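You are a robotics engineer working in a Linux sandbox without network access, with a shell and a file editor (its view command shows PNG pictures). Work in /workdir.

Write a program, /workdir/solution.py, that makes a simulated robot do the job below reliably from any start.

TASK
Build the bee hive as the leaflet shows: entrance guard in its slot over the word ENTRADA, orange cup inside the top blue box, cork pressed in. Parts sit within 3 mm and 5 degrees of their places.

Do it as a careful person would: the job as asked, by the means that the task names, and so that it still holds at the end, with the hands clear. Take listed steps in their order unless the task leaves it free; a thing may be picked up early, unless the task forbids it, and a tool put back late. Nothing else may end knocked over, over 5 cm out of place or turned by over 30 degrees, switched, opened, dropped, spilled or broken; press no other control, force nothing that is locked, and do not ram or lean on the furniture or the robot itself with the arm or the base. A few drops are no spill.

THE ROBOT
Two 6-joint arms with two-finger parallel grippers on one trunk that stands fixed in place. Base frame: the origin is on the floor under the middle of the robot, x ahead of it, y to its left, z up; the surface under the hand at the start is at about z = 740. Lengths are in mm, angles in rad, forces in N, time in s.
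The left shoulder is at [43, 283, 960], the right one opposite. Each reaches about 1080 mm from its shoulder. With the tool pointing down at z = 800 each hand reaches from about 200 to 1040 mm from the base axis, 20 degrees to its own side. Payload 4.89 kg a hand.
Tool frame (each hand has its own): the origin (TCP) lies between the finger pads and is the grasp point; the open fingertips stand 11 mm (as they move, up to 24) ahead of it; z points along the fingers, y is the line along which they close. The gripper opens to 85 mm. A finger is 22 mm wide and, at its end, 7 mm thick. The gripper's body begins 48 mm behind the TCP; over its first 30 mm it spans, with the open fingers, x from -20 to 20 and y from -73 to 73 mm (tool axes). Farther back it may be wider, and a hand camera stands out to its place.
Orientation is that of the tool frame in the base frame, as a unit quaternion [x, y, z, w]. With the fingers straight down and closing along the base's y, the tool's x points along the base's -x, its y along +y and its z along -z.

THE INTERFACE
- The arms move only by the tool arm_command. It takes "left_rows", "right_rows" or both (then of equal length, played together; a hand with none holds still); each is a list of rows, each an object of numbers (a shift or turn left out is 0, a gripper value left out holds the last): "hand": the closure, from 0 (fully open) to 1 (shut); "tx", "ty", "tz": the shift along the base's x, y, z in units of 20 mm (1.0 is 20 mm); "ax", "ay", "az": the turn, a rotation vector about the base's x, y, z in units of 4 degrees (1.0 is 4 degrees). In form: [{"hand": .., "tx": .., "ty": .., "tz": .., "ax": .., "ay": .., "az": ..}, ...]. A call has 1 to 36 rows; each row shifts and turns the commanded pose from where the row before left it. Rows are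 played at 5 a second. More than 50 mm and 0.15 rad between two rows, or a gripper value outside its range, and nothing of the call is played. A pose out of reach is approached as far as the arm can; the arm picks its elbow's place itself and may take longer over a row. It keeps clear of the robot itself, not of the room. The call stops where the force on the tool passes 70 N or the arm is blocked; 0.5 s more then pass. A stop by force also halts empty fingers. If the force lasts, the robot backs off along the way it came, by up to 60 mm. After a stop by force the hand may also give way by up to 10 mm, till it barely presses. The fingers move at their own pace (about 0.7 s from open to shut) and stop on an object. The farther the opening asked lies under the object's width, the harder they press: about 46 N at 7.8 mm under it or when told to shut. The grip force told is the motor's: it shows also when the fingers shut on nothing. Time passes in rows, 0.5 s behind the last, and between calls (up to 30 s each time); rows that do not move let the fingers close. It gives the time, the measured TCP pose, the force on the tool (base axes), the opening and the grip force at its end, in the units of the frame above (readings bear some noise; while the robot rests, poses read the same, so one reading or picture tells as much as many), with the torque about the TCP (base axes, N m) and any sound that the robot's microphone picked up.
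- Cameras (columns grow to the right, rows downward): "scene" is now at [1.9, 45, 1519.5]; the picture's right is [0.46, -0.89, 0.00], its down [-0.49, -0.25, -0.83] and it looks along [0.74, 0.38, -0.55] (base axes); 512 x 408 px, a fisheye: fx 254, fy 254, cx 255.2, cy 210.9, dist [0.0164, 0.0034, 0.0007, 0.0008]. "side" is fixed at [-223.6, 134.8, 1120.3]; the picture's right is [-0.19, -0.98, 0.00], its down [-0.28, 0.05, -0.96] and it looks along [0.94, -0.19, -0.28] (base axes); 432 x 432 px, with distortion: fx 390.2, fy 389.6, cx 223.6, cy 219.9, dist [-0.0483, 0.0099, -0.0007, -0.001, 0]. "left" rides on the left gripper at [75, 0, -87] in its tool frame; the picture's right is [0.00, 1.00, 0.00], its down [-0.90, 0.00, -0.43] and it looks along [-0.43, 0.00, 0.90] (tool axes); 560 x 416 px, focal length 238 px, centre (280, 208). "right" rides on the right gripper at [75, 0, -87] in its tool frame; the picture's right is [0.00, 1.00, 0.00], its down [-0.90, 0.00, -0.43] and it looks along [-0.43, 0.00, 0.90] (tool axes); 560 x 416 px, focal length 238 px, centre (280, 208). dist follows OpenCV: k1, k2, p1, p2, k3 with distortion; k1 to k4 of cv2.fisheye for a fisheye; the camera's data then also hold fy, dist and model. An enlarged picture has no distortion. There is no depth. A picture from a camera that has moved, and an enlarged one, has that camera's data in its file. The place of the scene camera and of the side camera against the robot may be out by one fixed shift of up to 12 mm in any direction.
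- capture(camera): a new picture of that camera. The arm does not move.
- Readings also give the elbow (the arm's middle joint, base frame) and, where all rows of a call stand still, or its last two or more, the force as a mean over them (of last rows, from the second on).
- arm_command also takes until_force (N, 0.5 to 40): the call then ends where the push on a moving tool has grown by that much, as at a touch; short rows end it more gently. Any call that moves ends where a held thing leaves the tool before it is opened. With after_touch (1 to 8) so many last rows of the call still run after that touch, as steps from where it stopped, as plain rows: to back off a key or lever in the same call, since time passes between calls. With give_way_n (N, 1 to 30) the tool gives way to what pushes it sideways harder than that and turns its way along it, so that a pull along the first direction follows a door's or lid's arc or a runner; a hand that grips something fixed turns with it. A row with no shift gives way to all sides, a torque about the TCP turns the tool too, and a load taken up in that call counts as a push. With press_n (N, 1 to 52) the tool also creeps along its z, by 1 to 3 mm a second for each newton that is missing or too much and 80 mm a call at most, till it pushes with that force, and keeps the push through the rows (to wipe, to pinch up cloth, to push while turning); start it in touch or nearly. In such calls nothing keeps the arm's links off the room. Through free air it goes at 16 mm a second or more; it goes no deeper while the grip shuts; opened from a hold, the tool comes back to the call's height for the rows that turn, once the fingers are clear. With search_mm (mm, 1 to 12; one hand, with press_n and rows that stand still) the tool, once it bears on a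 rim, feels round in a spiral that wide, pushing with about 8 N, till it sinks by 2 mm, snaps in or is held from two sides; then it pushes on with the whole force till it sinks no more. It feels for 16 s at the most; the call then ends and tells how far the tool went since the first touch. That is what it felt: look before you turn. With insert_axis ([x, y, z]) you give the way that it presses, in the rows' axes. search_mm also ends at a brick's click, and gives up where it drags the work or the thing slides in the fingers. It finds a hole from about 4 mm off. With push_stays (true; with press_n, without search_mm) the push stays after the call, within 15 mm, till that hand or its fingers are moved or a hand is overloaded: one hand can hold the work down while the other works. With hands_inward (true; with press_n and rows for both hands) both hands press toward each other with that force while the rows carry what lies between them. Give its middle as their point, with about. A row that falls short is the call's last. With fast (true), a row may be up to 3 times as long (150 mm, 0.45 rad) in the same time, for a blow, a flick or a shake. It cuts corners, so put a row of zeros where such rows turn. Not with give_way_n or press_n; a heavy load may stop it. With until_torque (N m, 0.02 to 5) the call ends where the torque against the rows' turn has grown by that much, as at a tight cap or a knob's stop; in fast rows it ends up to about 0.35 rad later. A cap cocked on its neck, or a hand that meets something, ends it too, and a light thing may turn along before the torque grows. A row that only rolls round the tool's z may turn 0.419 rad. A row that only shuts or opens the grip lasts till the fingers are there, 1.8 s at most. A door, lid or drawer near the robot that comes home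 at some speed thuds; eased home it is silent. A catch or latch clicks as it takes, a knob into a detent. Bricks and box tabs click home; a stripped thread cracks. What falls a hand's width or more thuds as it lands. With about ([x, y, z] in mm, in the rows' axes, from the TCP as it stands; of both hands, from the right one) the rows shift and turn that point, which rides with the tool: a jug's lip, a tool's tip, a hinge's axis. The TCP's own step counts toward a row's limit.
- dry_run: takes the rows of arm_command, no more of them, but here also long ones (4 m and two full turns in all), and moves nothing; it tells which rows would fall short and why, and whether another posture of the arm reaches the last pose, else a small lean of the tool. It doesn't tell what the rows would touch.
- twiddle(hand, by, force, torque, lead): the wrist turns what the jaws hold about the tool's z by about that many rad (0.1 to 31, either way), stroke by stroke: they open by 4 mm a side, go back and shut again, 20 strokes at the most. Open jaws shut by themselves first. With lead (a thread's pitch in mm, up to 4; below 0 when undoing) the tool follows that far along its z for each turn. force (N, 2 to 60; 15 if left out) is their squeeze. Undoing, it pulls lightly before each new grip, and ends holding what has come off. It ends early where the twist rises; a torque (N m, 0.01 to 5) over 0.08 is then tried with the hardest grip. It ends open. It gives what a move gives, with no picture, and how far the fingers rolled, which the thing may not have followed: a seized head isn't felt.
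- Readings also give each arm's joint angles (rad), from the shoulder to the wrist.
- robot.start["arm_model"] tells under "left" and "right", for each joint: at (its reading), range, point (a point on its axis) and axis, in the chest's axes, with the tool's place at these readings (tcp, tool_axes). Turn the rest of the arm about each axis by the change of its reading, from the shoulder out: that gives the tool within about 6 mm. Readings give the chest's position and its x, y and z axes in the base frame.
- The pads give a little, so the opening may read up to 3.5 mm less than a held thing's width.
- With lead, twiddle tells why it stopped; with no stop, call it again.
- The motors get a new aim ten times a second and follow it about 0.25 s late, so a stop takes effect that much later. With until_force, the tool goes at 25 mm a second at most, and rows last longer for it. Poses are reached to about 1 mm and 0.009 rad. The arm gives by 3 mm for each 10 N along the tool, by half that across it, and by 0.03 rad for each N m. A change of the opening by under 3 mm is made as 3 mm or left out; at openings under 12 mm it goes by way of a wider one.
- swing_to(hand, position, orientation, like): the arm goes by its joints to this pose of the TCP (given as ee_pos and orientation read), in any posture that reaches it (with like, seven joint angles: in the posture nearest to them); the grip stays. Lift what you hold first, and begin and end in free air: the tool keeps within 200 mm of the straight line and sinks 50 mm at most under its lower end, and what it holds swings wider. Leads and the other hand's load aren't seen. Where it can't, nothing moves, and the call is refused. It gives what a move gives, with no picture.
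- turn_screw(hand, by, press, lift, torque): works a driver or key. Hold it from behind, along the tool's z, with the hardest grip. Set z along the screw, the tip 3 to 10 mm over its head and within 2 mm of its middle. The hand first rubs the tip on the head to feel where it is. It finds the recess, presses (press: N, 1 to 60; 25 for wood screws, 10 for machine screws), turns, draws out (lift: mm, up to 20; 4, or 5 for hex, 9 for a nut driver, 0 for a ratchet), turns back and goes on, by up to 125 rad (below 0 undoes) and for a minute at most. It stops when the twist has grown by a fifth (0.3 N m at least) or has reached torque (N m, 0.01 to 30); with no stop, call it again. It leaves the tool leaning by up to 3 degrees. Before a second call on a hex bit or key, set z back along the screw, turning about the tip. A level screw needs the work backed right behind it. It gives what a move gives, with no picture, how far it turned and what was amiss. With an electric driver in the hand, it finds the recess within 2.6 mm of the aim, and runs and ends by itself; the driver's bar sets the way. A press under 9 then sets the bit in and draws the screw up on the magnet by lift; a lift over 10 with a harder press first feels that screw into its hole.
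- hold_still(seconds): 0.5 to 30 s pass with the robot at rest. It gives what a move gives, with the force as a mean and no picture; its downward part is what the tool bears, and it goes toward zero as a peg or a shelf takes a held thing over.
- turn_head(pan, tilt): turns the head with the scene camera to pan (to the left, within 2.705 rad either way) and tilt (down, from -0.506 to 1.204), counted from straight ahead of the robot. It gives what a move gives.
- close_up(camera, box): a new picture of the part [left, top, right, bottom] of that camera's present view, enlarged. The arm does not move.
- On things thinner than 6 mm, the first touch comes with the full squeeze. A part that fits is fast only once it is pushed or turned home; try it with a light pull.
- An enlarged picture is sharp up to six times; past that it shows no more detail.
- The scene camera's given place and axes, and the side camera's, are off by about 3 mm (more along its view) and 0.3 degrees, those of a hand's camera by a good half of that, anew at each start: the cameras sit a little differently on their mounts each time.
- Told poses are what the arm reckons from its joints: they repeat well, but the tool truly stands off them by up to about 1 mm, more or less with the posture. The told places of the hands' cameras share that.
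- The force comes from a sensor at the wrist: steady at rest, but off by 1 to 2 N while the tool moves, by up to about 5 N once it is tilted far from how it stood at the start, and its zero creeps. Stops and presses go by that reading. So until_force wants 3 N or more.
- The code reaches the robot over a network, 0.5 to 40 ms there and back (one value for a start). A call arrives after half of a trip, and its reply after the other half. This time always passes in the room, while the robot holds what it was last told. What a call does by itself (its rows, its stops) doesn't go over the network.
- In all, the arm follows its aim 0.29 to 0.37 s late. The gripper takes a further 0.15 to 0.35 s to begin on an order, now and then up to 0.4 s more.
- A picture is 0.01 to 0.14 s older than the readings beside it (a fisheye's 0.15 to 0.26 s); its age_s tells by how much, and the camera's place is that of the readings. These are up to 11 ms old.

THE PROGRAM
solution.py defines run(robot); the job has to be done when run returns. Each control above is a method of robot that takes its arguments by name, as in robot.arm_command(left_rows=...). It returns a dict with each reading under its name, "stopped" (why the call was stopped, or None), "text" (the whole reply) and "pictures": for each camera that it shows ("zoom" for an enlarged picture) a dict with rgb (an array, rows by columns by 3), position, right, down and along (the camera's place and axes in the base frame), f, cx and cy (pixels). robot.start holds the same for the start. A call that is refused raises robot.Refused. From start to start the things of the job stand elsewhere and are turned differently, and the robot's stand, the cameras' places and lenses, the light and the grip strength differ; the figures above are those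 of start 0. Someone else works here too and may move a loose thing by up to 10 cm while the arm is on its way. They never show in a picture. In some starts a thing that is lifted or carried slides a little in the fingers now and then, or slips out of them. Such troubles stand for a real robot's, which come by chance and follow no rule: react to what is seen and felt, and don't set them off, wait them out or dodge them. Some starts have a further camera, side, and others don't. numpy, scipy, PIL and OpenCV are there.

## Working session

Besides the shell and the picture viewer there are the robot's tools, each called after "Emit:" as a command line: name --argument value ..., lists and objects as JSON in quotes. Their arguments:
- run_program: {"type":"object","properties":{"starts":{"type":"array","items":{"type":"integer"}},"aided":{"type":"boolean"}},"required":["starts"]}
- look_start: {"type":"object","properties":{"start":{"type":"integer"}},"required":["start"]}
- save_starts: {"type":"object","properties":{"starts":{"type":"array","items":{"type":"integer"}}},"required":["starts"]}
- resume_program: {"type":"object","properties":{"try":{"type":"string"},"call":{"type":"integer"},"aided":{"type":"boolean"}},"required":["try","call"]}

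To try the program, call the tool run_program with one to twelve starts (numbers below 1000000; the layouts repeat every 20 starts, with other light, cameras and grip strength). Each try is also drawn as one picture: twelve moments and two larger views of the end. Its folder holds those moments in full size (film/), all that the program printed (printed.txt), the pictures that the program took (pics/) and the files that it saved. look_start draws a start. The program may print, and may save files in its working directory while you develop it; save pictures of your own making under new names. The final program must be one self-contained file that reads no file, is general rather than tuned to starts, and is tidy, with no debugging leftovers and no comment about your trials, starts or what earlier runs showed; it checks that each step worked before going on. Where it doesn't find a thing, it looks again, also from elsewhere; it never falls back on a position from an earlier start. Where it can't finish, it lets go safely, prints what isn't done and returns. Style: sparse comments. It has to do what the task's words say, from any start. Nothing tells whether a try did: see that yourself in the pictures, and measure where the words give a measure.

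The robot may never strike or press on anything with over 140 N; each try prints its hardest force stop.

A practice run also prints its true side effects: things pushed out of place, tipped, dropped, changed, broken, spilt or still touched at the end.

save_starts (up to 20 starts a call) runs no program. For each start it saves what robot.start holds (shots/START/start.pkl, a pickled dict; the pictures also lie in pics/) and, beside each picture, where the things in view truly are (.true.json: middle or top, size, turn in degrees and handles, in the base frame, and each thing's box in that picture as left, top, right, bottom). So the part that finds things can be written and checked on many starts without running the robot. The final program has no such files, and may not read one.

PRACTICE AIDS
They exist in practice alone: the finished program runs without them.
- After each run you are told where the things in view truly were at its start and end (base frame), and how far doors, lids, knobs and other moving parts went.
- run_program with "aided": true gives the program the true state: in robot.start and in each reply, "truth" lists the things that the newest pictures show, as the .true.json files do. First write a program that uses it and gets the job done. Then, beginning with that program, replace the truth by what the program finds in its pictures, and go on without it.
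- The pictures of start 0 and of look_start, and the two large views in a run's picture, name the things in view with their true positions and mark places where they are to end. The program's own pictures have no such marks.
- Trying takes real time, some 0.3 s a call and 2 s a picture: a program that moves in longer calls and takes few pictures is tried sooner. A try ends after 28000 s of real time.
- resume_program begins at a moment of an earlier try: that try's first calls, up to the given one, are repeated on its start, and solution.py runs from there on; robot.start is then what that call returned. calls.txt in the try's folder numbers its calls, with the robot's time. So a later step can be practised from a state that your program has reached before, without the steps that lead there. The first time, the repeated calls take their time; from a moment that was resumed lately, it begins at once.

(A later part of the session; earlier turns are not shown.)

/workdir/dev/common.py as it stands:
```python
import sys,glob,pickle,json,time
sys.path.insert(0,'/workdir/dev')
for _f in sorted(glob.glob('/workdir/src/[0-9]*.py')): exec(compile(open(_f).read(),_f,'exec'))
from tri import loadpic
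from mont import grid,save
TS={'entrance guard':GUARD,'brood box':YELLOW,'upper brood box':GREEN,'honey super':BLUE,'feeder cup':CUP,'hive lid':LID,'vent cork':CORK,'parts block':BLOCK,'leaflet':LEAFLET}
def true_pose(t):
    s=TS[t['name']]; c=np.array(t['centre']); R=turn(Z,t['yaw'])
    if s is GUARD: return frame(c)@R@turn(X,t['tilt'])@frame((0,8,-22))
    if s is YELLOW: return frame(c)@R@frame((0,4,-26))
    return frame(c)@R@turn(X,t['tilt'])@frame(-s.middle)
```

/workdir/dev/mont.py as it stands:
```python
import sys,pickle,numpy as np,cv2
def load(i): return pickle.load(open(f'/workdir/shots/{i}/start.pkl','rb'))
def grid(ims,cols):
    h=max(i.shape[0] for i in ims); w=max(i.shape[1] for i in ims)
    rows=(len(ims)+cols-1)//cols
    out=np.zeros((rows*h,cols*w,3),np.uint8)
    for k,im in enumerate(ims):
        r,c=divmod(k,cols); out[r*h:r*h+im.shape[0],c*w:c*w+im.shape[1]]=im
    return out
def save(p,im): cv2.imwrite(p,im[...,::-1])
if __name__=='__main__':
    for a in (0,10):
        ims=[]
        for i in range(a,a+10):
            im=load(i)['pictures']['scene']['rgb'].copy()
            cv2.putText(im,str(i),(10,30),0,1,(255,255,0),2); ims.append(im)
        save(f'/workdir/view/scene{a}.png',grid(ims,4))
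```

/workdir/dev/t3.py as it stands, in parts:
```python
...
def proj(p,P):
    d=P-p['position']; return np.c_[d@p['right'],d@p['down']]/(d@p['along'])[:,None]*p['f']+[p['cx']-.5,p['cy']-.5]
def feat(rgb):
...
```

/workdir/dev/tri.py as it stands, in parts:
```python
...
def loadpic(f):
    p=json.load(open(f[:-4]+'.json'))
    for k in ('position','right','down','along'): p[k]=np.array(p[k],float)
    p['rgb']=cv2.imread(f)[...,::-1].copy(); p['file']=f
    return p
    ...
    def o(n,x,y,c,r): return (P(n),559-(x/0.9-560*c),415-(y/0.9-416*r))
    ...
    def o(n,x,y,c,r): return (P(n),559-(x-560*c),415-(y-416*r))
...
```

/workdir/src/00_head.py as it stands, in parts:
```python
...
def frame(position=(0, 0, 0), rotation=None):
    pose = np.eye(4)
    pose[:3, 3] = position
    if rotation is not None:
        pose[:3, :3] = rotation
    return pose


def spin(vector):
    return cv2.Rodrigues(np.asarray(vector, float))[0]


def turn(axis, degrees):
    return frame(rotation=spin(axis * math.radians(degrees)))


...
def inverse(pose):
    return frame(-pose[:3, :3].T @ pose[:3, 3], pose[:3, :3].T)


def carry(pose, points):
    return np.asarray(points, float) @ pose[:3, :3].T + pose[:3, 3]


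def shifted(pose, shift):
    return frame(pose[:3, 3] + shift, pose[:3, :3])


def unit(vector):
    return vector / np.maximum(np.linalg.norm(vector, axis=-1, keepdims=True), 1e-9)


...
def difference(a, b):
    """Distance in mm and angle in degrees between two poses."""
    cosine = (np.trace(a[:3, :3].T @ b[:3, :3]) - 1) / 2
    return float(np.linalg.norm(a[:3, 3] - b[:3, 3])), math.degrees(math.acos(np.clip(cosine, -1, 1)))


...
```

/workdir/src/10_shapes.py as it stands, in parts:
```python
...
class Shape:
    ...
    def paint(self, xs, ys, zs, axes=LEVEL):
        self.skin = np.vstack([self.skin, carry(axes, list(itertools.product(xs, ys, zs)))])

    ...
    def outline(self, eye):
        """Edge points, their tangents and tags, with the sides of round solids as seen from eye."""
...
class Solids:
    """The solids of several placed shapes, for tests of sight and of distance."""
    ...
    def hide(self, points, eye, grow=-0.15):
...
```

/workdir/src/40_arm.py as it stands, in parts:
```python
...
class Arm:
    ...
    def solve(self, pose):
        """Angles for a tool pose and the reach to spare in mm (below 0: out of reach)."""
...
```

```bash
cd /workdir; cat > src/20_vision.py <<'E'

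# ---------------------------------------------------------------- vision

# Colours against the table's: log red/green and log green/blue, their spread, and
# the span of log brightness.
TINTS = {
    BASE: ((-0.03, 0.11), 0.06, (0.0, 9)),
    YELLOW: ((-0.03, 0.70), 0.17, (-9, 9)),
    GREEN: ((-0.72, 0.0), 0.20, (-9, 9)),
    BLUE: ((-0.60, -0.60), 0.20, (-9, 9)),
    LID: ((0.46, -0.19), 0.14, (-9, 9)),
    CUP: ((0.24, 0.33), 0.13, (-9, 9)),
    CORK: ((-0.02, 0.12), 0.05, (-0.7, 9)),
    GUARD: ((-0.23, -0.22), 0.09, (-0.2, 9)),
    BLOCK: ((0.0, -0.07), 0.08, (-9, -0.25)),
    LEAFLET: ((-0.23, -0.22), 0.10, (0.0, 9)),
}


def log_colours(rgb):
    level = np.log(cv2.GaussianBlur(rgb.astype(np.float32), (0, 0), 0.9) + 6)
    return np.dstack([level[..., 0] - level[..., 1], level[..., 1] - level[..., 2], level[..., 1]])


def table_colour(rgb):
    """The commonest brown of a picture."""
    colours = log_colours(rgb).reshape(-1, 3)
    counts, a, b = np.histogram2d(*colours[colours[:, 2] > 3.8, :2].T, [42, 55], [[0.16, 0.58], [0.15, 0.70]])
    i, j = np.unravel_index(cv2.GaussianBlur(counts, (0, 0), 2).argmax(), counts.shape)
    return np.array([a[i], b[j]]) + 0.005


def sample(image, pixels):
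    pixels = np.asarray(pixels, np.float32)
    return cv2.remap(image, pixels[..., 0], pixels[..., 1], cv2.INTER_LINEAR, borderMode=cv2.BORDER_REPLICATE)


class View:
    """One picture with its camera; spheres are the robot's own pieces that may be in the way."""

    def __init__(self, picture, brown, correction=LEVEL, spheres=np.zeros((0, 4))):
        axes = Rotation.from_matrix(np.c_[picture["right"], picture["down"], picture["along"]]).as_matrix()
        self.pose = frame(picture["position"], axes) @ correction
        self.f, self.centre = picture["f"], np.array([picture["cx"], picture["cy"]]) - 0.5
        self.spheres = spheres
        self.size = np.array([560, 416])
        if "rgb" in picture:
            self.size = np.array(picture["rgb"].shape[1::-1])
            self.image = cv2.GaussianBlur(picture["rgb"].astype(np.float32), (0, 0), 0.7)
            self.colours = log_colours(picture["rgb"]) - np.float32([*brown, 0])
            table = np.linalg.norm(self.colours[..., :2], axis=2) < 0.04
            self.colours[..., 2] -= np.median(self.colours[table, 2]) if table.mean() > 0.02 else 4.7

    @property
    def eye(self):
        return self.pose[:3, 3]

    def project(self, points):
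        local = (np.asarray(points, float) - self.eye) @ self.pose[:3, :3]
        return self.f * local[..., :2] / np.maximum(local[..., 2:], 1.0) + self.centre

    def scale(self, point):
        """Pixels to the mm at a point."""
        return self.f / max((point - self.eye) @ self.pose[:3, 2], 1.0)

    def in_frame(self, points, border=3):
        pixels = self.project(points)
        return (pixels > border).all(-1) & (pixels < self.size - 1 - border).all(-1)

    def shows(self, points, others):
        """Which points lie in the picture, not behind other things or the robot."""
        shown = self.in_frame(points) & ~others.hide(points, self.eye, -0.05)
        if len(self.spheres):
            rays, centres = points - self.eye, self.spheres[:, :3] - self.eye
            depth = unit(rays) @ centres.T
            miss = (centres ** 2).sum(1) - depth ** 2
            ahead = (depth > 0) & (depth < np.linalg.norm(rays, axis=1)[:, None])
            shown &= ~(ahead & (miss < (self.spheres[:, 3] + 0.4) ** 2)).any(1)
        return shown

    def edges(self, shape, pose, others):
        """Model edge points in sight: place, pixel, normal in the picture, tag; and the share in sight."""
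        eye = carry(inverse(pose), self.eye)
        points, tangents, tags = shape.outline(eye)
        facing = ~own_solids(shape).hide(points, eye)
        points, tangents, tags = carry(pose, points[facing]), tangents[facing] @ pose[:3, :3].T, tags[facing]
        keep = self.shows(points, others)
        points, pixels = points[keep], self.project(points[keep])
        normals = unit(self.project(points + 0.1 * tangents[keep]) - pixels)[:, ::-1] * [1, -1]
        return points, pixels, normals, tags[keep], float(keep.mean())

    def likeness(self, shape, colours):
        """From 0 to 1: how much colours look like the shape's; shade deepens a paint."""
        tint, spread, (dark, bright) = TINTS[shape]
        tint = np.float32(tint)
        depth = np.clip(colours[..., :2] @ tint / (tint @ tint), 1, 1 if shape in (GUARD, LEAFLET, BLOCK) else 2)
        miss = ((colours[..., :2] - depth[..., None] * tint) ** 2).sum(-1) / (spread * depth) ** 2
        light = np.clip(np.minimum(colours[..., 2] - dark, bright - colours[..., 2]) / 0.15 + 0.5, 0, 1)
        return np.exp(-miss / 2) * light

    def profiles(self, pixels, normals, reach):
        """Colours across edges at half-pixel steps, averaged along them."""
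        steps = np.arange(-reach - 1, reach + 1.01, 0.5)
        across = pixels[:, None] + steps[:, None] * normals[:, None]
        along = (normals[:, ::-1] * [1, -1])[:, None]
        return steps, sum(sample(self.image, across + k * along) for k in (-1.5, -0.5, 0.5, 1.5)) / 4

    def steps_near(self, pixels, normals, reach):
        """Offsets and weights of the strongest colour steps across each edge point."""
        steps, profile = self.profiles(pixels, normals, reach)
        slope = np.linalg.norm(profile[:, 2:] - profile[:, :-2], axis=2)
        a, b, c = slope[:, :-2], slope[:, 1:-1], slope[:, 2:]
        offsets = steps[2:-2] + 0.25 * (a - c) / np.minimum(a - 2 * b + c, -1e-6)
        weights = np.where((b >= a) & (b > c), np.clip((b - 2.0) / 4, 0, 1) * b ** 0.3 / 2, 0)
        best = np.argsort(-weights, axis=1)[:, :4]
        return np.take_along_axis(offsets, best, 1), np.take_along_axis(weights, best, 1)


def own_solids(shape, cache={}):
    if shape not in cache:
        cache[shape] = Solids([(shape, LEVEL)])
    return cache[shape]


class Fit:
    """A pose and how well a picture bears it out."""

    def __init__(self, view, shape, pose, others):
        self.shape, self.pose = shape, pose
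        points, pixels, normals, tags, self.in_sight = view.edges(shape, pose, others)
        self.edge = self.colour = self.evidence = 0.0
        self.matches = None
        if len(points) < 8:
            self.in_sight = 0.0
            return
        tolerance = max(1.0, 0.35 * view.scale(pose[:3, 3]))
        offsets, weights = view.steps_near(pixels, normals, 2 * tolerance + 1)
        support = np.minimum(weights * 1.5, 1) * np.exp(-(offsets / tolerance) ** 4 / 2)
        hit = support.max(1)
        offset = offsets[np.arange(len(hit)), support.argmax(1)]
        sure = (hit > 0.5) & (tags != "seam") & (tags != "weak")
        self.matches = points[sure], pixels[sure] + normals[sure] * offset[sure, None], normals[sure]
        seam = tags == "seam"
        if seam.any():
            steps, profile = view.profiles(pixels[seam], normals[seam], 2 + tolerance)
            shade = np.log(profile.sum(2) + 10)
            dip = np.minimum(shade[:, 0], shade[:, -1]) - shade[:, np.abs(steps) <= tolerance].min(1)
            hit[seam] = np.clip(dip / 0.05, 0, 1)
        weight = np.where(tags == "weak", 0.4, 1.0)
        self.edge = float(np.average(hit, weights=np.where(seam, 1e-6, weight)))
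        self.evidence = float(((hit - 0.5) * weight).sum())
        skin = carry(pose, shape.skin[~own_solids(shape).hide(shape.skin, carry(inverse(pose), view.eye))])
        skin = skin[view.shows(skin, others)]
        if len(skin):
            self.colour = float(view.likeness(shape, sample(view.colours, view.project(skin)[None])).mean())

    @property
    def good(self):
        return self.in_sight > 0.25 and self.edge > 0.55 and self.colour > 0.3

    @property
    def merit(self):
        return self.evidence * min(1.0, 0.4 + self.colour) if self.good else self.edge + self.colour - 100


def refine(view, shape, pose, others, slack, reach, axes=np.eye(3)):
    """Pulls a pose onto the picture's edges within reach mm.

    slack is how far it may be off in mm and degrees along and about the three axes.
    """
    prior = np.diag(1 / np.r_[slack[:3], np.radians(slack[3:])] ** 2)
    total = np.zeros(6)
    scale = view.scale(carry(pose, shape.middle))
    finest = max(0.8, 0.25 * scale)
    widths = np.maximum(np.array([0.55, 0.3, 0.12, 0]) * min(reach * scale, 60), finest)
    for width, next_width in zip(widths, [*widths[1:], finest]):
        points, pixels, normals, tags, _ = view.edges(shape, pose, others)
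        if len(points) < 8:
            break
        middle = carry(pose, shape.middle)
        offsets, weights = view.steps_near(pixels, normals, 2 * width + 1)
        weights *= np.select([tags == "seam", tags == "weak"], [0, 0.4], 1)[:, None]
        local = (points - view.eye) @ view.pose[:3, :3]
        pull = np.c_[normals, -(normals * local[:, :2]).sum(1) / local[:, 2]] * view.f / local[:, 2:]
        pull = pull @ view.pose[:3, :3].T
        jacobian = np.c_[pull @ axes, np.cross(points - middle, pull) @ axes]
        step = np.zeros(6)
        for sigma in np.geomspace(width, next_width, 5):
            trust = weights * np.exp(-((offsets - (jacobian @ step)[:, None]) / sigma) ** 2 / 2)
            mass = trust.sum(1) + 1e-9
            weighted = jacobian.T * mass / (mass + 0.25) / (sigma ** 2 + finest ** 2)
            step = np.linalg.solve(weighted @ jacobian + prior,
                                   weighted @ ((trust * offsets).sum(1) / mass) - prior @ total)
        total += step
        pose = frame(middle + axes @ step[:3], spin(axes @ step[3:])) @ frame(-middle) @ pose
    return Fit(view, shape, pose, others)


def flat_slack(rise=0.5):
    return np.array([15, 15, rise, 0.1, 0.1, 15])


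def best_reading(view, fit, others):
    """Of the turns of a part that look nearly the same, the one that the picture speaks for."""
    fits = [fit] + [Fit(view, fit.shape, fit.pose @ other, others) for other in fit.shape.lookalikes[1:]]
    return max(fits, key=lambda f: f.merit)


def match_near(view, shape, spot, others, span, rests=None, rise=0.5):
    """Searches all turns and ways of resting within span mm of a spot on a level surface."""
    cell = np.clip(shape.radius / 32, 1.0, 9.0)
    middle = spot + shape.middle
    zoom = min(1.0, 1 / (cell * view.scale(middle)))
    pitch = max(1, round(1.5 * cell * zoom * view.scale(middle)))
    far = math.ceil(span * view.scale(middle) * zoom / pitch)
    half = int(1.7 * shape.radius * view.scale(middle) * zoom) + far * pitch + 4
    corner = view.project(middle) - half / zoom
    grid = np.dstack(np.meshgrid(*[np.arange(2 * half + 1)] * 2)) / zoom + corner
    blur = max(0.3, 0.45 / zoom)
    chip = sample(cv2.GaussianBlur(view.image, (0, 0), blur), grid)
    tint = sample(cv2.GaussianBlur(view.likeness(shape, view.colours), (0, 0), blur), grid)
    gx, gy = (cv2.Sobel(chip, cv2.CV_32F, *order) / 8 for order in ((1, 0), (0, 1)))
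    strength = np.sqrt((gx * gx + gy * gy).sum(2))
    response = []
    for a in np.arange(12) * np.pi / 12:
        across = np.linalg.norm(gx * math.cos(a) + gy * math.sin(a), axis=2)
        across = np.float32((across / (strength + 1e-3)) ** 4 * across / (across + 9))
        response.append(cv2.GaussianBlur(cv2.dilate(across, np.ones((pitch + 1 - pitch % 2,) * 2)), (0, 0), 0.7))
    response = np.array(response)
    shifts = np.array(list(itertools.product(range(-far, far + 1), repeat=2))) * pitch

    def cells(pixels):
        index = np.clip(np.rint((pixels - corner) * zoom).astype(int)[:, None] + shifts, 0, 2 * half)
        return index[..., 1], index[..., 0]

    found, nothing = [], Solids([])
    for rest in shape.rests if rests is None else rests:
        if shape.round:
            yaws = [0] if abs(rest[2, 2]) > 0.9 else range(0, 360, 15)
        else:
            yaws = np.arange(0, 360 // (len(shape.twins) * len(shape.lookalikes)), 12 if shape is GUARD else 4.5)
        for yaw in np.add.outer(yaws, [0, 90, 180, 270] if shape is BASE else [0]).ravel():
            pose = frame(spot) @ turn(Z, yaw) @ rest
            _, pixels, normals, tags, _ = view.edges(shape, pose, nothing)
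            if len(pixels) < 8:
                continue
            use = (tags != "seam") & (tags != "rail")
            bins = np.rint(np.arctan2(normals[use, 1], normals[use, 0]) * 12 / np.pi).astype(int) % 12
            skin = shape.skin[~own_solids(shape).hide(shape.skin, carry(inverse(pose), view.eye))]
            score = response[(bins[:, None], *cells(pixels[use]))].mean(0)
            score *= 0.3 + tint[cells(view.project(carry(pose, skin)))].mean(0)
            found.append((score.max(), pose, shifts[score.argmax()] / zoom))
    fits = []
    for _, pose, shift in sorted(found, key=lambda f: -f[0])[:12 if shape is GUARD else 5]:
        centre = carry(pose, shape.middle)
        ray = view.pose[:3, :3] @ np.r_[(view.project(centre) + shift - view.centre) / view.f, 1]
        pose = shifted(pose, view.eye + ray * (centre - view.eye)[2] / ray[2] - centre)
        reach = max(2.5 * cell, 3 / view.scale(middle))
        fits.append(best_reading(view, refine(view, shape, pose, others, flat_slack(rise), reach), others))
    return max(fits, key=lambda f: f.merit, default=None)


def search(view, shape, others, level, centre, span, rise=0.5, count=1):
    """Looks for a shape on a level surface within span mm of centre; gives the fits, best first."""
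    cell = max(3.0, shape.radius / 12)
    offsets = np.arange(-span, span + 1, cell)
    points = np.dstack([*np.meshgrid(centre[0] + offsets, centre[1] + offsets),
                        np.full((len(offsets),) * 2, level + 0.6 * min(shape.height, 60))])
    tint = sample(view.likeness(shape, view.colours), view.project(points)) * view.in_frame(points, 0)
    busy = np.flatnonzero(tint > 0.05)
    for chunk in np.array_split(busy, len(busy) // 3000 + 1):
        tint.flat[chunk[others.hide(points.reshape(-1, 3)[chunk], view.eye, 3.0)]] = 0
    sigma = 0.5 * shape.radius / cell
    blob = cv2.GaussianBlur(tint, (0, 0), sigma)
    if shape.radius < 40:
        blob -= cv2.GaussianBlur(tint, (0, 0), 2.5 * sigma)
    window = np.ones((2 * round(1.5 * sigma) + 1,) * 2)
    peaks = np.argwhere((blob >= cv2.dilate(blob, window)) & (blob > max(0.05, 0.25 * blob.max())))
    fits = []
    for i, j in sorted(peaks, key=lambda p: -blob[tuple(p)])[:count + 4]:
        spot = np.r_[points[i, j, :2], level]
        fit = match_near(view, shape, spot, others, 0.5 * shape.radius + 8, rise=rise)
        if fit and fit.good:
            fits.append(fit)
    fits.sort(key=lambda f: -f.merit)
    return [f for k, f in enumerate(fits)
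            if all(np.linalg.norm(f.pose[:3, 3] - g.pose[:3, 3]) > shape.radius for g in fits[:k])]

E
cat >> dev/common.py <<'E'
def draw(view,fits,others=None):
    im=np.clip(view.image,0,255).astype(np.uint8).copy()
    for f in fits:
        s,P=(f.shape,f.pose) if hasattr(f,'pose') else f
        _,px,_,_,_=view.edges(s,P,others or Solids([]))
        for u in px: cv2.circle(im,tuple(int(a*8) for a in u),7,(0,255,255),-1,cv2.LINE_AA,3)
    return im
E
cat > dev/t4.py <<'E'
exec(open('/workdir/dev/common.py').read())
ims=[]
for d in sorted(glob.glob('runs/008_*'))[:int(sys.argv[1])]:
    tr=[t for t in pickle.load(open(d+'/truth.pkl','rb')) if t['name'] in TS]
    pics=[loadpic(f) for f in sorted(glob.glob(d+'/pics/*zoom.png'))]
    brown=table_colour(pics[1]['rgb']); print(d)
    for p in pics[1:2]+pics[:1]:
        v=View(p,brown); placed=[]; o=[]
        for s in (YELLOW,GREEN,BLUE,LID,LEAFLET,BASE,BLOCK,CUP,GUARD,CORK):
            t0=time.time(); fits=search(v,s,Solids(placed),740,[750,0],600,rise=5,count=2 if s is BLUE else 1); dt=time.time()-t0
            for k,f in enumerate(fits):
                c=[true_pose(t) for t in tr if TS[t['name']] is s]
                e=min(((np.linalg.norm(carry(f.pose,s.middle)-carry(P,s.middle)),min(difference(f.pose@w,P)[1] for w in s.twins)) for P in c),default=(-1,-1))
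                o.append(f'{s.name[:5]}{"+"*k} {e[0]:.0f}mm {e[1]:.0f}d e{f.edge:.2f} c{f.colour:.2f} m{f.merit:.0f} {dt:.1f}s')
                if k<(2 if s is BLUE else 1): placed.append((s,f.pose))
        print('   ',' | '.join(o)); ims.append(draw(v,placed))
save('view/a.png',grid(ims[:12],4))
E
time python3 dev/t4.py 4
```

```text
runs/008_start20
    yello 11mm 0d e0.99 c0.94 m100 0.3s | green 13mm 0d e0.98 c1.00 m66 0.1s | blue  10mm 0d e0.99 c0.99 m91 0.5s | blue + 11mm 0d e0.96 c1.00 m82 0.5s | lid 11mm 0d e0.93 c0.91 m50 0.3s | leafl -1mm -1d e0.85 c0.71 m27 0.1s | base -1mm -1d e0.97 c0.85 m81 0.9s | parts 9mm 0d e0.97 c0.81 m38 0.4s | cup 10mm 4d e0.97 c0.87 m38 0.2s | guard 304mm 145d e0.91 c1.00 m42 3.0s | guard+ 484mm 147d e0.82 c0.86 m38 3.0s | guard++ 9mm 0d e0.92 c0.91 m36 3.0s | guard+++ 379mm 144d e0.81 c1.00 m34 3.0s | guard++++ 1043mm 142d e0.65 c0.87 m17 3.0s | cork 10mm 2d e0.85 c0.75 m24 0.7s | cork+ 273mm 90d e0.71 c0.59 m15 0.7s | cork++ 223mm 90d e0.74 c0.53 m12 0.7s | cork+++ 227mm 90d e0.63 c0.56 m7 0.7s | cork++++ 343mm 90d e0.58 c0.61 m5 0.7s
    yello 10mm 0d e0.98 c0.90 m104 0.1s | blue  8mm 0d e0.98 c0.99 m90 0.3s | leafl -1mm -1d e0.69 c0.73 m24 0.1s | base -1mm -1d e0.93 c0.83 m38 0.2s | parts 7mm 0d e0.96 c0.33 m27 0.5s | cup 8mm 4d e0.96 c0.87 m38 0.2s | cup+ 304mm 90d e0.55 c0.38 m1 0.2s | guard 299mm 108d e0.90 c0.99 m41 2.6s | guard+ 409mm 108d e0.83 c1.00 m36 2.6s | guard++ 7mm 1d e0.90 c0.92 m36 2.6s | guard+++ 489mm 108d e0.79 c0.99 m32 2.6s | guard++++ 312mm 20d e0.72 c0.84 m14 2.6s | cork 152mm 90d e0.67 c0.45 m9 0.5s | cork+ 230mm 90d e0.67 c0.45 m7 0.5s | cork++ 262mm 90d e0.64 c0.42 m7 0.5s
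runs/008_start21
    yello 10mm 0d e0.97 c1.00 m91 0.1s | green 12mm 0d e0.98 c1.00 m73 0.2s | blue  9mm 0d e0.98 c1.00 m84 0.6s | blue + 10mm 0d e0.98 c1.00 m73 0.6s | lid 12mm 0d e0.97 c0.92 m52 0.3s | leafl -1mm -1d e0.65 c0.67 m6 0.1s | base -1mm -1d e0.96 c0.91 m80 0.3s | parts -1mm -1d e1.00 c0.77 m41 0.7s | cup 17mm 6d e0.98 c0.77 m39 0.1s | guard 492mm 168d e0.83 c0.85 m31 2.7s | guard+ 439mm 163d e0.76 c0.89 m24 2.7s | guard++ 154mm 128d e0.59 c0.57 m8 2.7s | cork 15mm 3d e0.93 c0.73 m31 0.5s | cork+ 408mm 90d e0.80 c0.74 m11 0.5s | cork++ 137mm 90d e0.72 c0.52 m9 0.5s | cork+++ 477mm 90d e0.72 c0.56 m8 0.5s | cork++++ 183mm 90d e0.70 c0.81 m7 0.5s
    yello 10mm 1d e0.98 c1.00 m94 0.2s | blue  9mm 0d e0.97 c1.00 m83 0.4s | base -1mm -1d e0.98 c0.90 m27 1.0s | parts -1mm -1d e0.99 c0.76 m40 0.5s | guard 563mm 179d e0.77 c0.84 m25 2.4s | guard+ 542mm 171d e0.72 c0.92 m23 2.4s | guard++ 429mm 123d e0.81 c0.88 m20 2.4s | guard+++ 156mm 102d e0.59 c0.48 m7 2.4s | guard++++ 454mm 104d e0.58 c0.81 m7 2.4s | cork 17mm 3d e0.95 c0.77 m32 0.5s | cork+ 375mm 3d e0.67 c0.55 m9 0.5s
runs/008_start22
    yello 6mm 0d e0.98 c1.00 m92 0.1s | green 8mm 0d e0.96 c1.00 m63 0.2s | blue  5mm 1d e0.99 c1.00 m90 0.4s | blue + 7mm 0d e0.98 c1.00 m84 0.4s | lid 8mm 0d e0.93 c0.94 m39 0.3s | leafl -1mm -1d e0.68 c0.70 m7 0.1s | base -1mm -1d e0.97 c0.86 m81 0.8s | parts -1mm -1d e0.99 c0.82 m40 0.7s | cup 9mm 5d e0.98 c0.80 m39 0.2s | guard 64mm 118d e0.77 c0.93 m31 3.0s | guard+ 163mm 117d e0.88 c0.95 m29 3.0s | guard++ 278mm 66d e0.74 c0.79 m22 3.0s | guard+++ 456mm 129d e0.57 c0.67 m9 3.0s | cork 8mm 5d e0.88 c0.67 m26 0.6s | cork+ 353mm 90d e0.76 c0.64 m12 0.6s | cork++ 296mm 90d e0.75 c0.69 m10 0.6s | cork+++ 316mm 90d e0.70 c0.44 m7 0.6s | cork++++ 143mm 90d e0.62 c0.59 m5 0.6s
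    yello 7mm 1d e0.98 c1.00 m91 0.1s | blue  5mm 1d e0.96 c1.00 m81 0.5s | base -1mm -1d e0.99 c0.88 m52 0.9s | parts -1mm -1d e0.99 c0.70 m40 0.8s | cup 10mm 5d e0.98 c0.82 m39 0.1s | guard 64mm 132d e0.77 c0.97 m32 2.4s | guard+ 277mm 110d e0.77 c0.86 m25 2.4s | guard++ 304mm 103d e0.67 c0.96 m16 2.4s | guard+++ 471mm 176d e0.59 c0.74 m9 2.4s | guard++++ 219mm 143d e0.57 c0.85 m6 2.4s | cork 9mm 5d e0.92 c0.71 m29 0.5s | cork+ 290mm 90d e0.70 c0.66 m9 0.5s | cork++ 273mm 90d e0.63 c0.49 m5 0.5s
runs/008_start23
    yello 7mm 0d e0.97 c1.00 m86 0.1s | green 6mm 0d e0.99 c1.00 m69 0.2s | blue  6mm 0d e0.99 c1.00 m84 0.4s | blue + 7mm 1d e1.00 c0.99 m83 0.4s | lid 6mm 0d e0.95 c0.91 m45 0.3s | leafl -1mm -1d e0.76 c0.67 m11 0.1s | base -1mm -1d e0.97 c0.91 m86 1.1s | parts -1mm -1d e0.98 c0.77 m35 0.5s | guard 428mm 109d e0.85 c0.99 m35 2.6s | guard+ 525mm 104d e0.76 c0.96 m26 2.6s | guard++ 524mm 129d e0.73 c0.89 m12 2.6s | guard+++ 165mm 172d e0.66 c0.49 m10 2.6s | guard++++ 775mm 145d e0.66 c0.70 m8 2.6s | cork 7mm 7d e0.86 c0.79 m24 0.6s | cork+ 307mm 90d e0.71 c0.58 m10 0.6s | cork++ 339mm 90d e0.65 c0.56 m9 0.6s | cork+++ 361mm 90d e0.64 c0.64 m8 0.6s | cork++++ 290mm 90d e0.61 c0.69 m6 0.6s
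    yello 8mm 0d e0.92 c1.00 m78 0.1s | blue  7mm 1d e0.96 c0.99 m77 0.8s | leafl -1mm -1d e0.76 c0.70 m7 0.2s | base -1mm -1d e0.96 c0.94 m77 1.0s | parts -1mm -1d e0.99 c0.80 m38 0.5s | cup 9mm 3d e0.97 c0.78 m38 0.1s | guard 8mm 1d e0.84 c0.94 m36 2.4s | guard+ 431mm 109d e0.85 c0.97 m33 2.4s | guard++ 522mm 100d e0.76 c0.77 m31 2.4s | guard+++ 153mm 138d e0.66 c0.70 m17 2.4s | guard++++ 472mm 170d e0.56 c0.77 m4 2.4s | cork 8mm 7d e0.89 c0.78 m27 0.5s | cork+ 196mm 90d e0.71 c0.62 m11 0.5s | cork++ 324mm 90d e0.77 c0.63 m10 0.5s | cork+++ 294mm 90d e0.64 c0.58 m7 0.5s
real	0m47.872s
user	0m47.322s
sys	0m0.443s
```

```bash
cd /workdir && ls && wc -l src/* dev/* && cat src/00_head.py src/10_shapes.py
```

```text
dev
pics
runs
shots
solution.py
src
start0
view
   74 src/00_head.py
  297 src/10_shapes.py
  288 src/20_vision.py
   60 src/40_arm.py
   18 dev/common.py
   62 dev/dims.py
   12 dev/g.py
   41 dev/lib0.py
   17 dev/mont.py
  135 dev/shape0.py
   23 dev/t1.py
   11 dev/t2.py
   24 dev/t3.py
   17 dev/t4.py
   49 dev/tri.py
 1128 total
"""Builds the bee hive of the leaflet.

Parts are located by fitting edge models to camera pictures. A small planner picks a
hand, a grasp and a path that keep clear of everything seen. Every part is measured
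again in the hand before it is set down, and once more in its place afterwards.
"""
import itertools
import math

import cv2
import numpy as np
from scipy.optimize import least_squares
from scipy.spatial.transform import Rotation

X, Y, Z = np.eye(3)
HANDS = ("left", "right")


# ---------------------------------------------------------------- rigid motions

def frame(position=(0, 0, 0), rotation=None):
    pose = np.eye(4)
    pose[:3, 3] = position
    if rotation is not None:
        pose[:3, :3] = rotation
    return pose


def spin(vector):
    return cv2.Rodrigues(np.asarray(vector, float))[0]


def turn(axis, degrees):
    return frame(rotation=spin(axis * math.radians(degrees)))


def turn_vector(rotation):
    return Rotation.from_matrix(rotation).as_rotvec()


def inverse(pose):
    return frame(-pose[:3, :3].T @ pose[:3, 3], pose[:3, :3].T)


def carry(pose, points):
    return np.asarray(points, float) @ pose[:3, :3].T + pose[:3, 3]


def shifted(pose, shift):
    return frame(pose[:3, 3] + shift, pose[:3, :3])


def unit(vector):
    return vector / np.maximum(np.linalg.norm(vector, axis=-1, keepdims=True), 1e-9)


def heading(vector):
    return math.degrees(math.atan2(vector[1], vector[0]))


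def angle_between(a, b):
    return math.degrees(math.acos(np.clip(unit(a) @ unit(b), -1, 1)))


def difference(a, b):
    """Distance in mm and angle in degrees between two poses."""
    cosine = (np.trace(a[:3, :3].T @ b[:3, :3]) - 1) / 2
    return float(np.linalg.norm(a[:3, 3] - b[:3, 3])), math.degrees(math.acos(np.clip(cosine, -1, 1)))


def between(a, b, share):
    rotation = spin(turn_vector(b[:3, :3] @ a[:3, :3].T) * share) @ a[:3, :3]
    return frame(a[:3, 3] + share * (b[:3, 3] - a[:3, 3]), rotation)


# ---------------------------------------------------------------- part models
# A part's frame lies at the middle of its underside, z up, its front towards -y.

OUTER, INNER, SPIGOT = 62.0, 45.0, 7.0
LEVEL = np.eye(4)


class Shape:
    """Edges to see a thing by, solids to hide and to collide, and its ways of resting."""

    def __init__(self, name, spacing, height):
        self.name, self.spacing, self.height = name, spacing, height
        self.points, self.tangents, self.tags = np.zeros((0, 3)), np.zeros((0, 3)), np.zeros(0, "U6")
        self.solids, self.skin = [], np.zeros((0, 3))
        self.rests = [LEVEL]
        self.twins = [LEVEL]
        self.lookalikes = [LEVEL]
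        self.round = False

    def add(self, points, tangents, tag):
        self.points = np.vstack([self.points, points])
        self.tangents = np.vstack([self.tangents, np.broadcast_to(tangents, np.shape(points))])
        self.tags = np.append(self.tags, [tag] * len(points))

    def line(self, a, b, tag="edge", spacing=None):
        a, b = np.array(a, float), np.array(b, float)
        count = max(1, round(np.linalg.norm(b - a) / (spacing or self.spacing)) - 1)
        self.add(np.linspace(a, b, count + 2)[1:-1], unit(b - a), tag)

    def loop(self, corners, tag="edge", spacing=None):
        for a, b in zip(corners, corners[1:] + corners[:1]):
            self.line(a, b, tag, spacing)

    def rectangle(self, xs, ys, z, tag="edge"):
        self.loop([(xs[0], ys[0], z), (xs[1], ys[0], z), (xs[1], ys[1], z), (xs[0], ys[1], z)], tag)

    def posts(self, xs, ys, zs, tag="edge"):
        for x, y in itertools.product(xs, ys):
            self.line((x, y, zs[0]), (x, y, zs[1]), tag)

    def ring(self, radius, z, tag="edge", axes=LEVEL, count=32):
        a = np.arange(count) * 2 * np.pi / count
        self.add(carry(axes, np.c_[radius * np.cos(a), radius * np.sin(a), np.full(count, z)]),
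                 np.c_[-np.sin(a), np.cos(a), np.zeros(count)] @ axes[:3, :3].T, tag)

    def block(self, xs, ys, zs, axes=LEVEL):
        ends = np.array([xs, ys, zs], float)
        self.solids.append((axes @ frame(ends.mean(1)), np.abs(ends[:, 1] - ends[:, 0]) / 2, False))

    def drum(self, radius, zs, axes=LEVEL):
        half = np.array([radius, radius, (zs[1] - zs[0]) / 2])
        self.solids.append((axes @ frame(Z * sum(zs) / 2), half, True))

    def paint(self, xs, ys, zs, axes=LEVEL):
        self.skin = np.vstack([self.skin, carry(axes, list(itertools.product(xs, ys, zs)))])

    def paint_round(self, radius, zs, count=12):
        for a in np.arange(count) * 2 * np.pi / count:
            self.paint([radius * math.cos(a)], [radius * math.sin(a)], zs)

    @property
    def middle(self):
        return Z * self.height / 2

    @property
    def radius(self):
        return float(np.linalg.norm(self.points - self.middle, axis=1).max())

    def outline(self, eye):
        """Edge points, their tangents and tags, with the sides of round solids as seen from eye."""
        points, tangents = [self.points], [self.tangents]
        for axes, half, is_round in self.solids:
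            if is_round:
                e = carry(inverse(axes), eye)
                spread = math.acos(min(1, half[0] / max(math.hypot(e[0], e[1]), 1e-6)))
                for a in math.atan2(e[1], e[0]) + np.array([-spread, spread]):
                    foot = np.array([half[0] * math.cos(a), half[0] * math.sin(a), 0])
                    points.append(carry(axes, foot + np.outer(np.linspace(-0.7, 0.7, 5), half[2] * Z)))
                    tangents.append(np.tile(axes[:3, 2], (5, 1)))
        points = np.vstack(points)
        return points, np.vstack(tangents), np.append(self.tags, ["edge"] * (len(points) - len(self.tags)))


def add_walls(shape, foot):
    top, outer, inner = shape.height, (-OUTER, OUTER), (-INNER, INNER)
    shape.rectangle(outer, outer, top)
    shape.rectangle(inner, inner, top)
    shape.posts(outer, outer, (foot, top))
    for side in (-1, 1):
        shape.block(outer, (side * INNER, side * OUTER), (foot, top))
        shape.block((side * INNER, side * OUTER), outer, (foot, top))
    for quarter in range(4):
        shape.paint(np.linspace(-53, 35, 6), [53.5], [top], turn(Z, 90 * quarter))


def base_shape():
    shape = Shape("base", 8, 31)
    add_walls(shape, 22)
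    shape.rectangle((-44.8, 44.8), (-44.8, 44.8), 22)
    shape.loop([(-61.6, -62, 22), (-61.6, -96.8, 22), (61.6, -96.8, 22), (61.6, -62, 22)])
    shape.rectangle((-61.8, 61.8), (-97, 61.8), 0, "weak")
    shape.posts((-61.8, 61.8), (-97,), (0, 22))
    shape.block((-61.6, 61.6), (-96.8, 61.6), (0, 22))
    shape.paint(np.linspace(-52, 52, 5), [-70], [22])
    shape.paint([-52, 52], [-88], [22])
    shape.lookalikes = [turn(Z, 90 * k) for k in range(4)]
    return shape


def box_shape(name, height, floor, hole):
    shape = Shape(name, 8, height)
    add_walls(shape, SPIGOT)
    shape.rectangle((-OUTER, OUTER), (-OUTER, OUTER), SPIGOT, "weak")
    shape.rectangle((-44.6, 44.6), (-44.6, 44.6), floor, "weak")
    shape.ring(hole, floor, count=20)
    shape.block((-44, 44), (-44, 44), (0, floor))
    for x, y in itertools.product((-1, 1), (-1, 1)):
        shape.line((x * INNER, y * INNER, height), (x * OUTER, y * INNER, height), "seam", 3)
    shape.twins = [LEVEL, turn(Z, 180)]
    shape.lookalikes = [LEVEL, turn(Z, 90)]
    return shape


def yellow_shape():
    shape = box_shape("yellow box", 52, 9, 32)
    wall, back, front, top = -OUTER, -OUTER - 5.2, -OUTER - 8, 37
    for k in (-1, 1):
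        shape.loop([(k * 25, wall, top), (k * 25, front, top), (k * 14, front, top), (k * 14, back, top),
                    (k * 21, back, top), (k * 21, wall, top)], "rail", 2.5)
        shape.line((k * 25, front, 9), (k * 25, front, top), "rail", 4)
        shape.line((k * 14, front, 12), (k * 14, front, top), "rail", 4)
        shape.block((k * 25, k * 21), (front, wall), (9, top))
        shape.block((k * 25, k * 14), (front, back), (9, top))
    shape.line((-25, front, 9), (25, front, 9), "rail", 5)
    shape.ring(4.9, 0, "rail", frame((0, wall, 29)) @ turn(X, 90), 8)
    shape.block((-25, 25), (front, wall), (9, 12))
    shape.twins = [LEVEL]
    shape.lookalikes = [turn(Z, 90 * k) for k in range(4)]
    return shape


def blue_shape():
    shape = box_shape("blue box", 42, 12, 19)
    for k in (-1, 1):
        shape.rectangle((k * 28, k * 36), (-28, 28), 12)
    return shape


def lid_shape():
    shape = Shape("lid", 8, 40)
    plate = (-63.7, 63.7)
    shape.rectangle(plate, plate, 23)
    shape.rectangle(plate, plate, SPIGOT, "weak")
    shape.block(plate, plate, (SPIGOT, 23))
    shape.block((-44, 44), (-44, 44), (0, SPIGOT))
    shape.ring(8, 23, "hole", count=28)
    for k in (-1, 1):
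        shape.rectangle((k * 36.2, k * 53.4), (-53.3, 53.3), 39.7, "weak")
        shape.rectangle((k * 36, k * 53.7), (-53.7, 53.7), 23, "weak")
        shape.block((k * 36.2, k * 53.4), (-53.3, 53.3), (23, 39.7))
        shape.paint([k * 45], np.linspace(-44, 44, 5), [39.7])
        shape.paint([k * 20], np.linspace(-50, 50, 5), [23])
    shape.twins = [LEVEL, turn(Z, 180)]
    return shape


def round_rests(shape, radius):
    shape.round = True
    shape.rests = [LEVEL, frame(Z * radius) @ turn(X, 90) @ frame(-shape.middle),
                   frame(Z * shape.height) @ turn(X, 180)]
    shape.twins = [turn(Z, 15 * k) for k in range(24)]


def cup_shape():
    shape = Shape("cup", 3, 26)
    shape.ring(18, 26)
    shape.ring(14.9, 26)
    shape.ring(18, 0.3, "weak")
    shape.drum(18, (0.3, 26))
    shape.paint_round(16.5, [26])
    shape.paint_round(18, [7, 19])
    shape.paint_round(10, [0.3], 6)
    round_rests(shape, 18)
    return shape


def cork_shape():
    shape = Shape("cork", 3, 28)
    shape.ring(12, 26.4)
    shape.ring(12, 8.6)
    shape.ring(7.7, 0, count=20)
    shape.drum(12, (8.6, 26.4))
    shape.drum(7.7, (0, 8.6))
    shape.paint_round(7, [26.4], 8)
    shape.paint_round(12, [17], 10)
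    shape.paint_round(4, [0], 4)
    round_rests(shape, 12)
    return shape


def resting(shape, rotation):
    """The pose in which a shape, so turned, lies on z = 0 with its middle over the origin."""
    pose = rotation @ frame(-shape.middle)
    return shifted(pose, -Z * carry(pose, shape.points)[:, 2].min())


def guard_shape():
    shape = Shape("guard", 3, 44)
    for y in (-2, 2):
        shape.loop([(-20, y, 44), (20, y, 44), (20, y, 2.4), (17.6, y, 0), (-17.6, y, 0), (-20, y, 2.4)])
        shape.paint([-14, -5, 5, 14], [y], [6, 17, 28, 38])
    for k in (-1, 1):
        for y in (-2, 2):
            shape.line((k * 20, y, 2.4), (k * 17.6, y, 0), spacing=0.9)
        shape.line((k * 20, -2, 44), (k * 20, 2, 44), spacing=1.3)
    shape.paint([-14, -5, 5, 14], [0], [44])
    shape.block((-20, 20), (-2, 2), (2.4, 44))
    shape.block((-17.6, 17.6), (-2, 2), (0, 44))
    spout = frame((0, -2, 18)) @ turn(X, 90)
    shape.ring(5.5, 16, axes=spout, count=16)
    shape.drum(5.5, (0, 16), spout)
    # It leans on its spout and one edge of the plate, or lies on its back.
    tilts = [turn(X, 38), turn(X, -90), turn(X, 128), turn(X, 42.2) @ turn(Y, 90), turn(X, 42.2) @ turn(Y, -90)]
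    shape.rests = [resting(shape, tilt) for tilt in tilts]
    return shape


def block_shape():
    shape = Shape("parts block", 7, 17)
    shape.rectangle((-35, 35), (-55, 55), 17)
    shape.rectangle((-35, 35), (-55, 55), 0, "weak")
    shape.rectangle((-21, 21), (26, 30), 17)
    shape.ring(8.6, 17, axes=frame((0, -28, 0)), count=12)
    shape.block((-35, 35), (-55, 55), (0, 17))
    shape.paint([-25, 0, 25], [-46, -8, 12, 44], [17])
    shape.lookalikes = [LEVEL, turn(Z, 180)]
    return shape


def leaflet_shape():
    shape = Shape("leaflet", 16, 265)
    for side in (0, 180):
        leaf = turn(Z, side) @ frame((0, -96, 0)) @ turn(X, -19.9)
        shape.loop([tuple(carry(leaf, c)) for c in ((-210, 0, 0), (210, 0, 0), (210, 0, 282), (-210, 0, 282))])
        shape.block((-210, 210), (0, 3), (0, 282), leaf)
        shape.paint(np.linspace(-195, 195, 12), [0], np.linspace(10, 270, 9), leaf)
    shape.twins = [LEVEL, turn(Z, 180)]
    return shape


BASE, YELLOW, BLUE, LID = base_shape(), yellow_shape(), blue_shape(), lid_shape()
GREEN = box_shape("green box", 52, 9, 24)
CUP, CORK, GUARD = cup_shape(), cork_shape(), guard_shape()
BLOCK, LEAFLET = block_shape(), leaflet_shape()


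class Solids:
    """The solids of several placed shapes, for tests of sight and of distance."""

    def __init__(self, placed):
        rows = [(pose @ axes, half, is_round) for shape, pose in placed for axes, half, is_round in shape.solids]
        self.centre = np.array([row[0][:3, 3] for row in rows]).reshape(-1, 3)
        self.axes = np.array([row[0][:3, :3] for row in rows]).reshape(-1, 3, 3)
        self.half = np.array([row[1] for row in rows]).reshape(-1, 3)
        self.is_round = np.array([row[2] for row in rows], bool)

    def hide(self, points, eye, grow=-0.15):
        start = (points - self.centre[:, None]) @ self.axes
        ray = (eye - points) @ self.axes
        ray[np.abs(ray) < 1e-9] = 1e-9
        half = self.half[:, None] + grow
        a, b = (-half - start) / ray, (half - start) / ray
        near, far = np.minimum(a, b).max(2), np.maximum(a, b).min(2)
        if self.is_round.any():
            p, d = start[self.is_round, :, :2], ray[self.is_round, :, :2]
            dd, pd = (d * d).sum(2), (p * d).sum(2)
            chord = np.sqrt(np.maximum(pd * pd - dd * ((p * p).sum(2) - half[self.is_round, :, 0] ** 2), 0))
            near[self.is_round] = np.maximum(near[self.is_round], (-pd - chord) / dd)
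            far[self.is_round] = np.minimum(far[self.is_round], (-pd + chord) / dd)
        return ((near < far) & (far > 0) & (near < 1)).any(0)

    def gap(self, spheres, limit=40.0):
        """The least distance from spheres (x, y, z, radius) to any solid, up to limit."""
        points, radii = spheres[:, :3], spheres[:, 3]
        reach = np.linalg.norm(self.half, axis=1)[:, None] + radii + limit
        solid, sphere = np.nonzero(((points - self.centre[:, None]) ** 2).sum(2) < reach ** 2)
        if not len(solid):
            return limit
        local = np.einsum("ni,nij->nj", points[sphere] - self.centre[solid], self.axes[solid])
        out = np.abs(local) - self.half[solid]
        is_round = self.is_round[solid]
        out[is_round, 0] = np.hypot(local[is_round, 0], local[is_round, 1]) - self.half[solid[is_round], 0]
        out[is_round, 1] = -1e3
        distance = np.linalg.norm(np.maximum(out, 0), axis=1) + np.minimum(out.max(1), 0)
        return min(limit, float((distance - radii[sphere]).min()))
```

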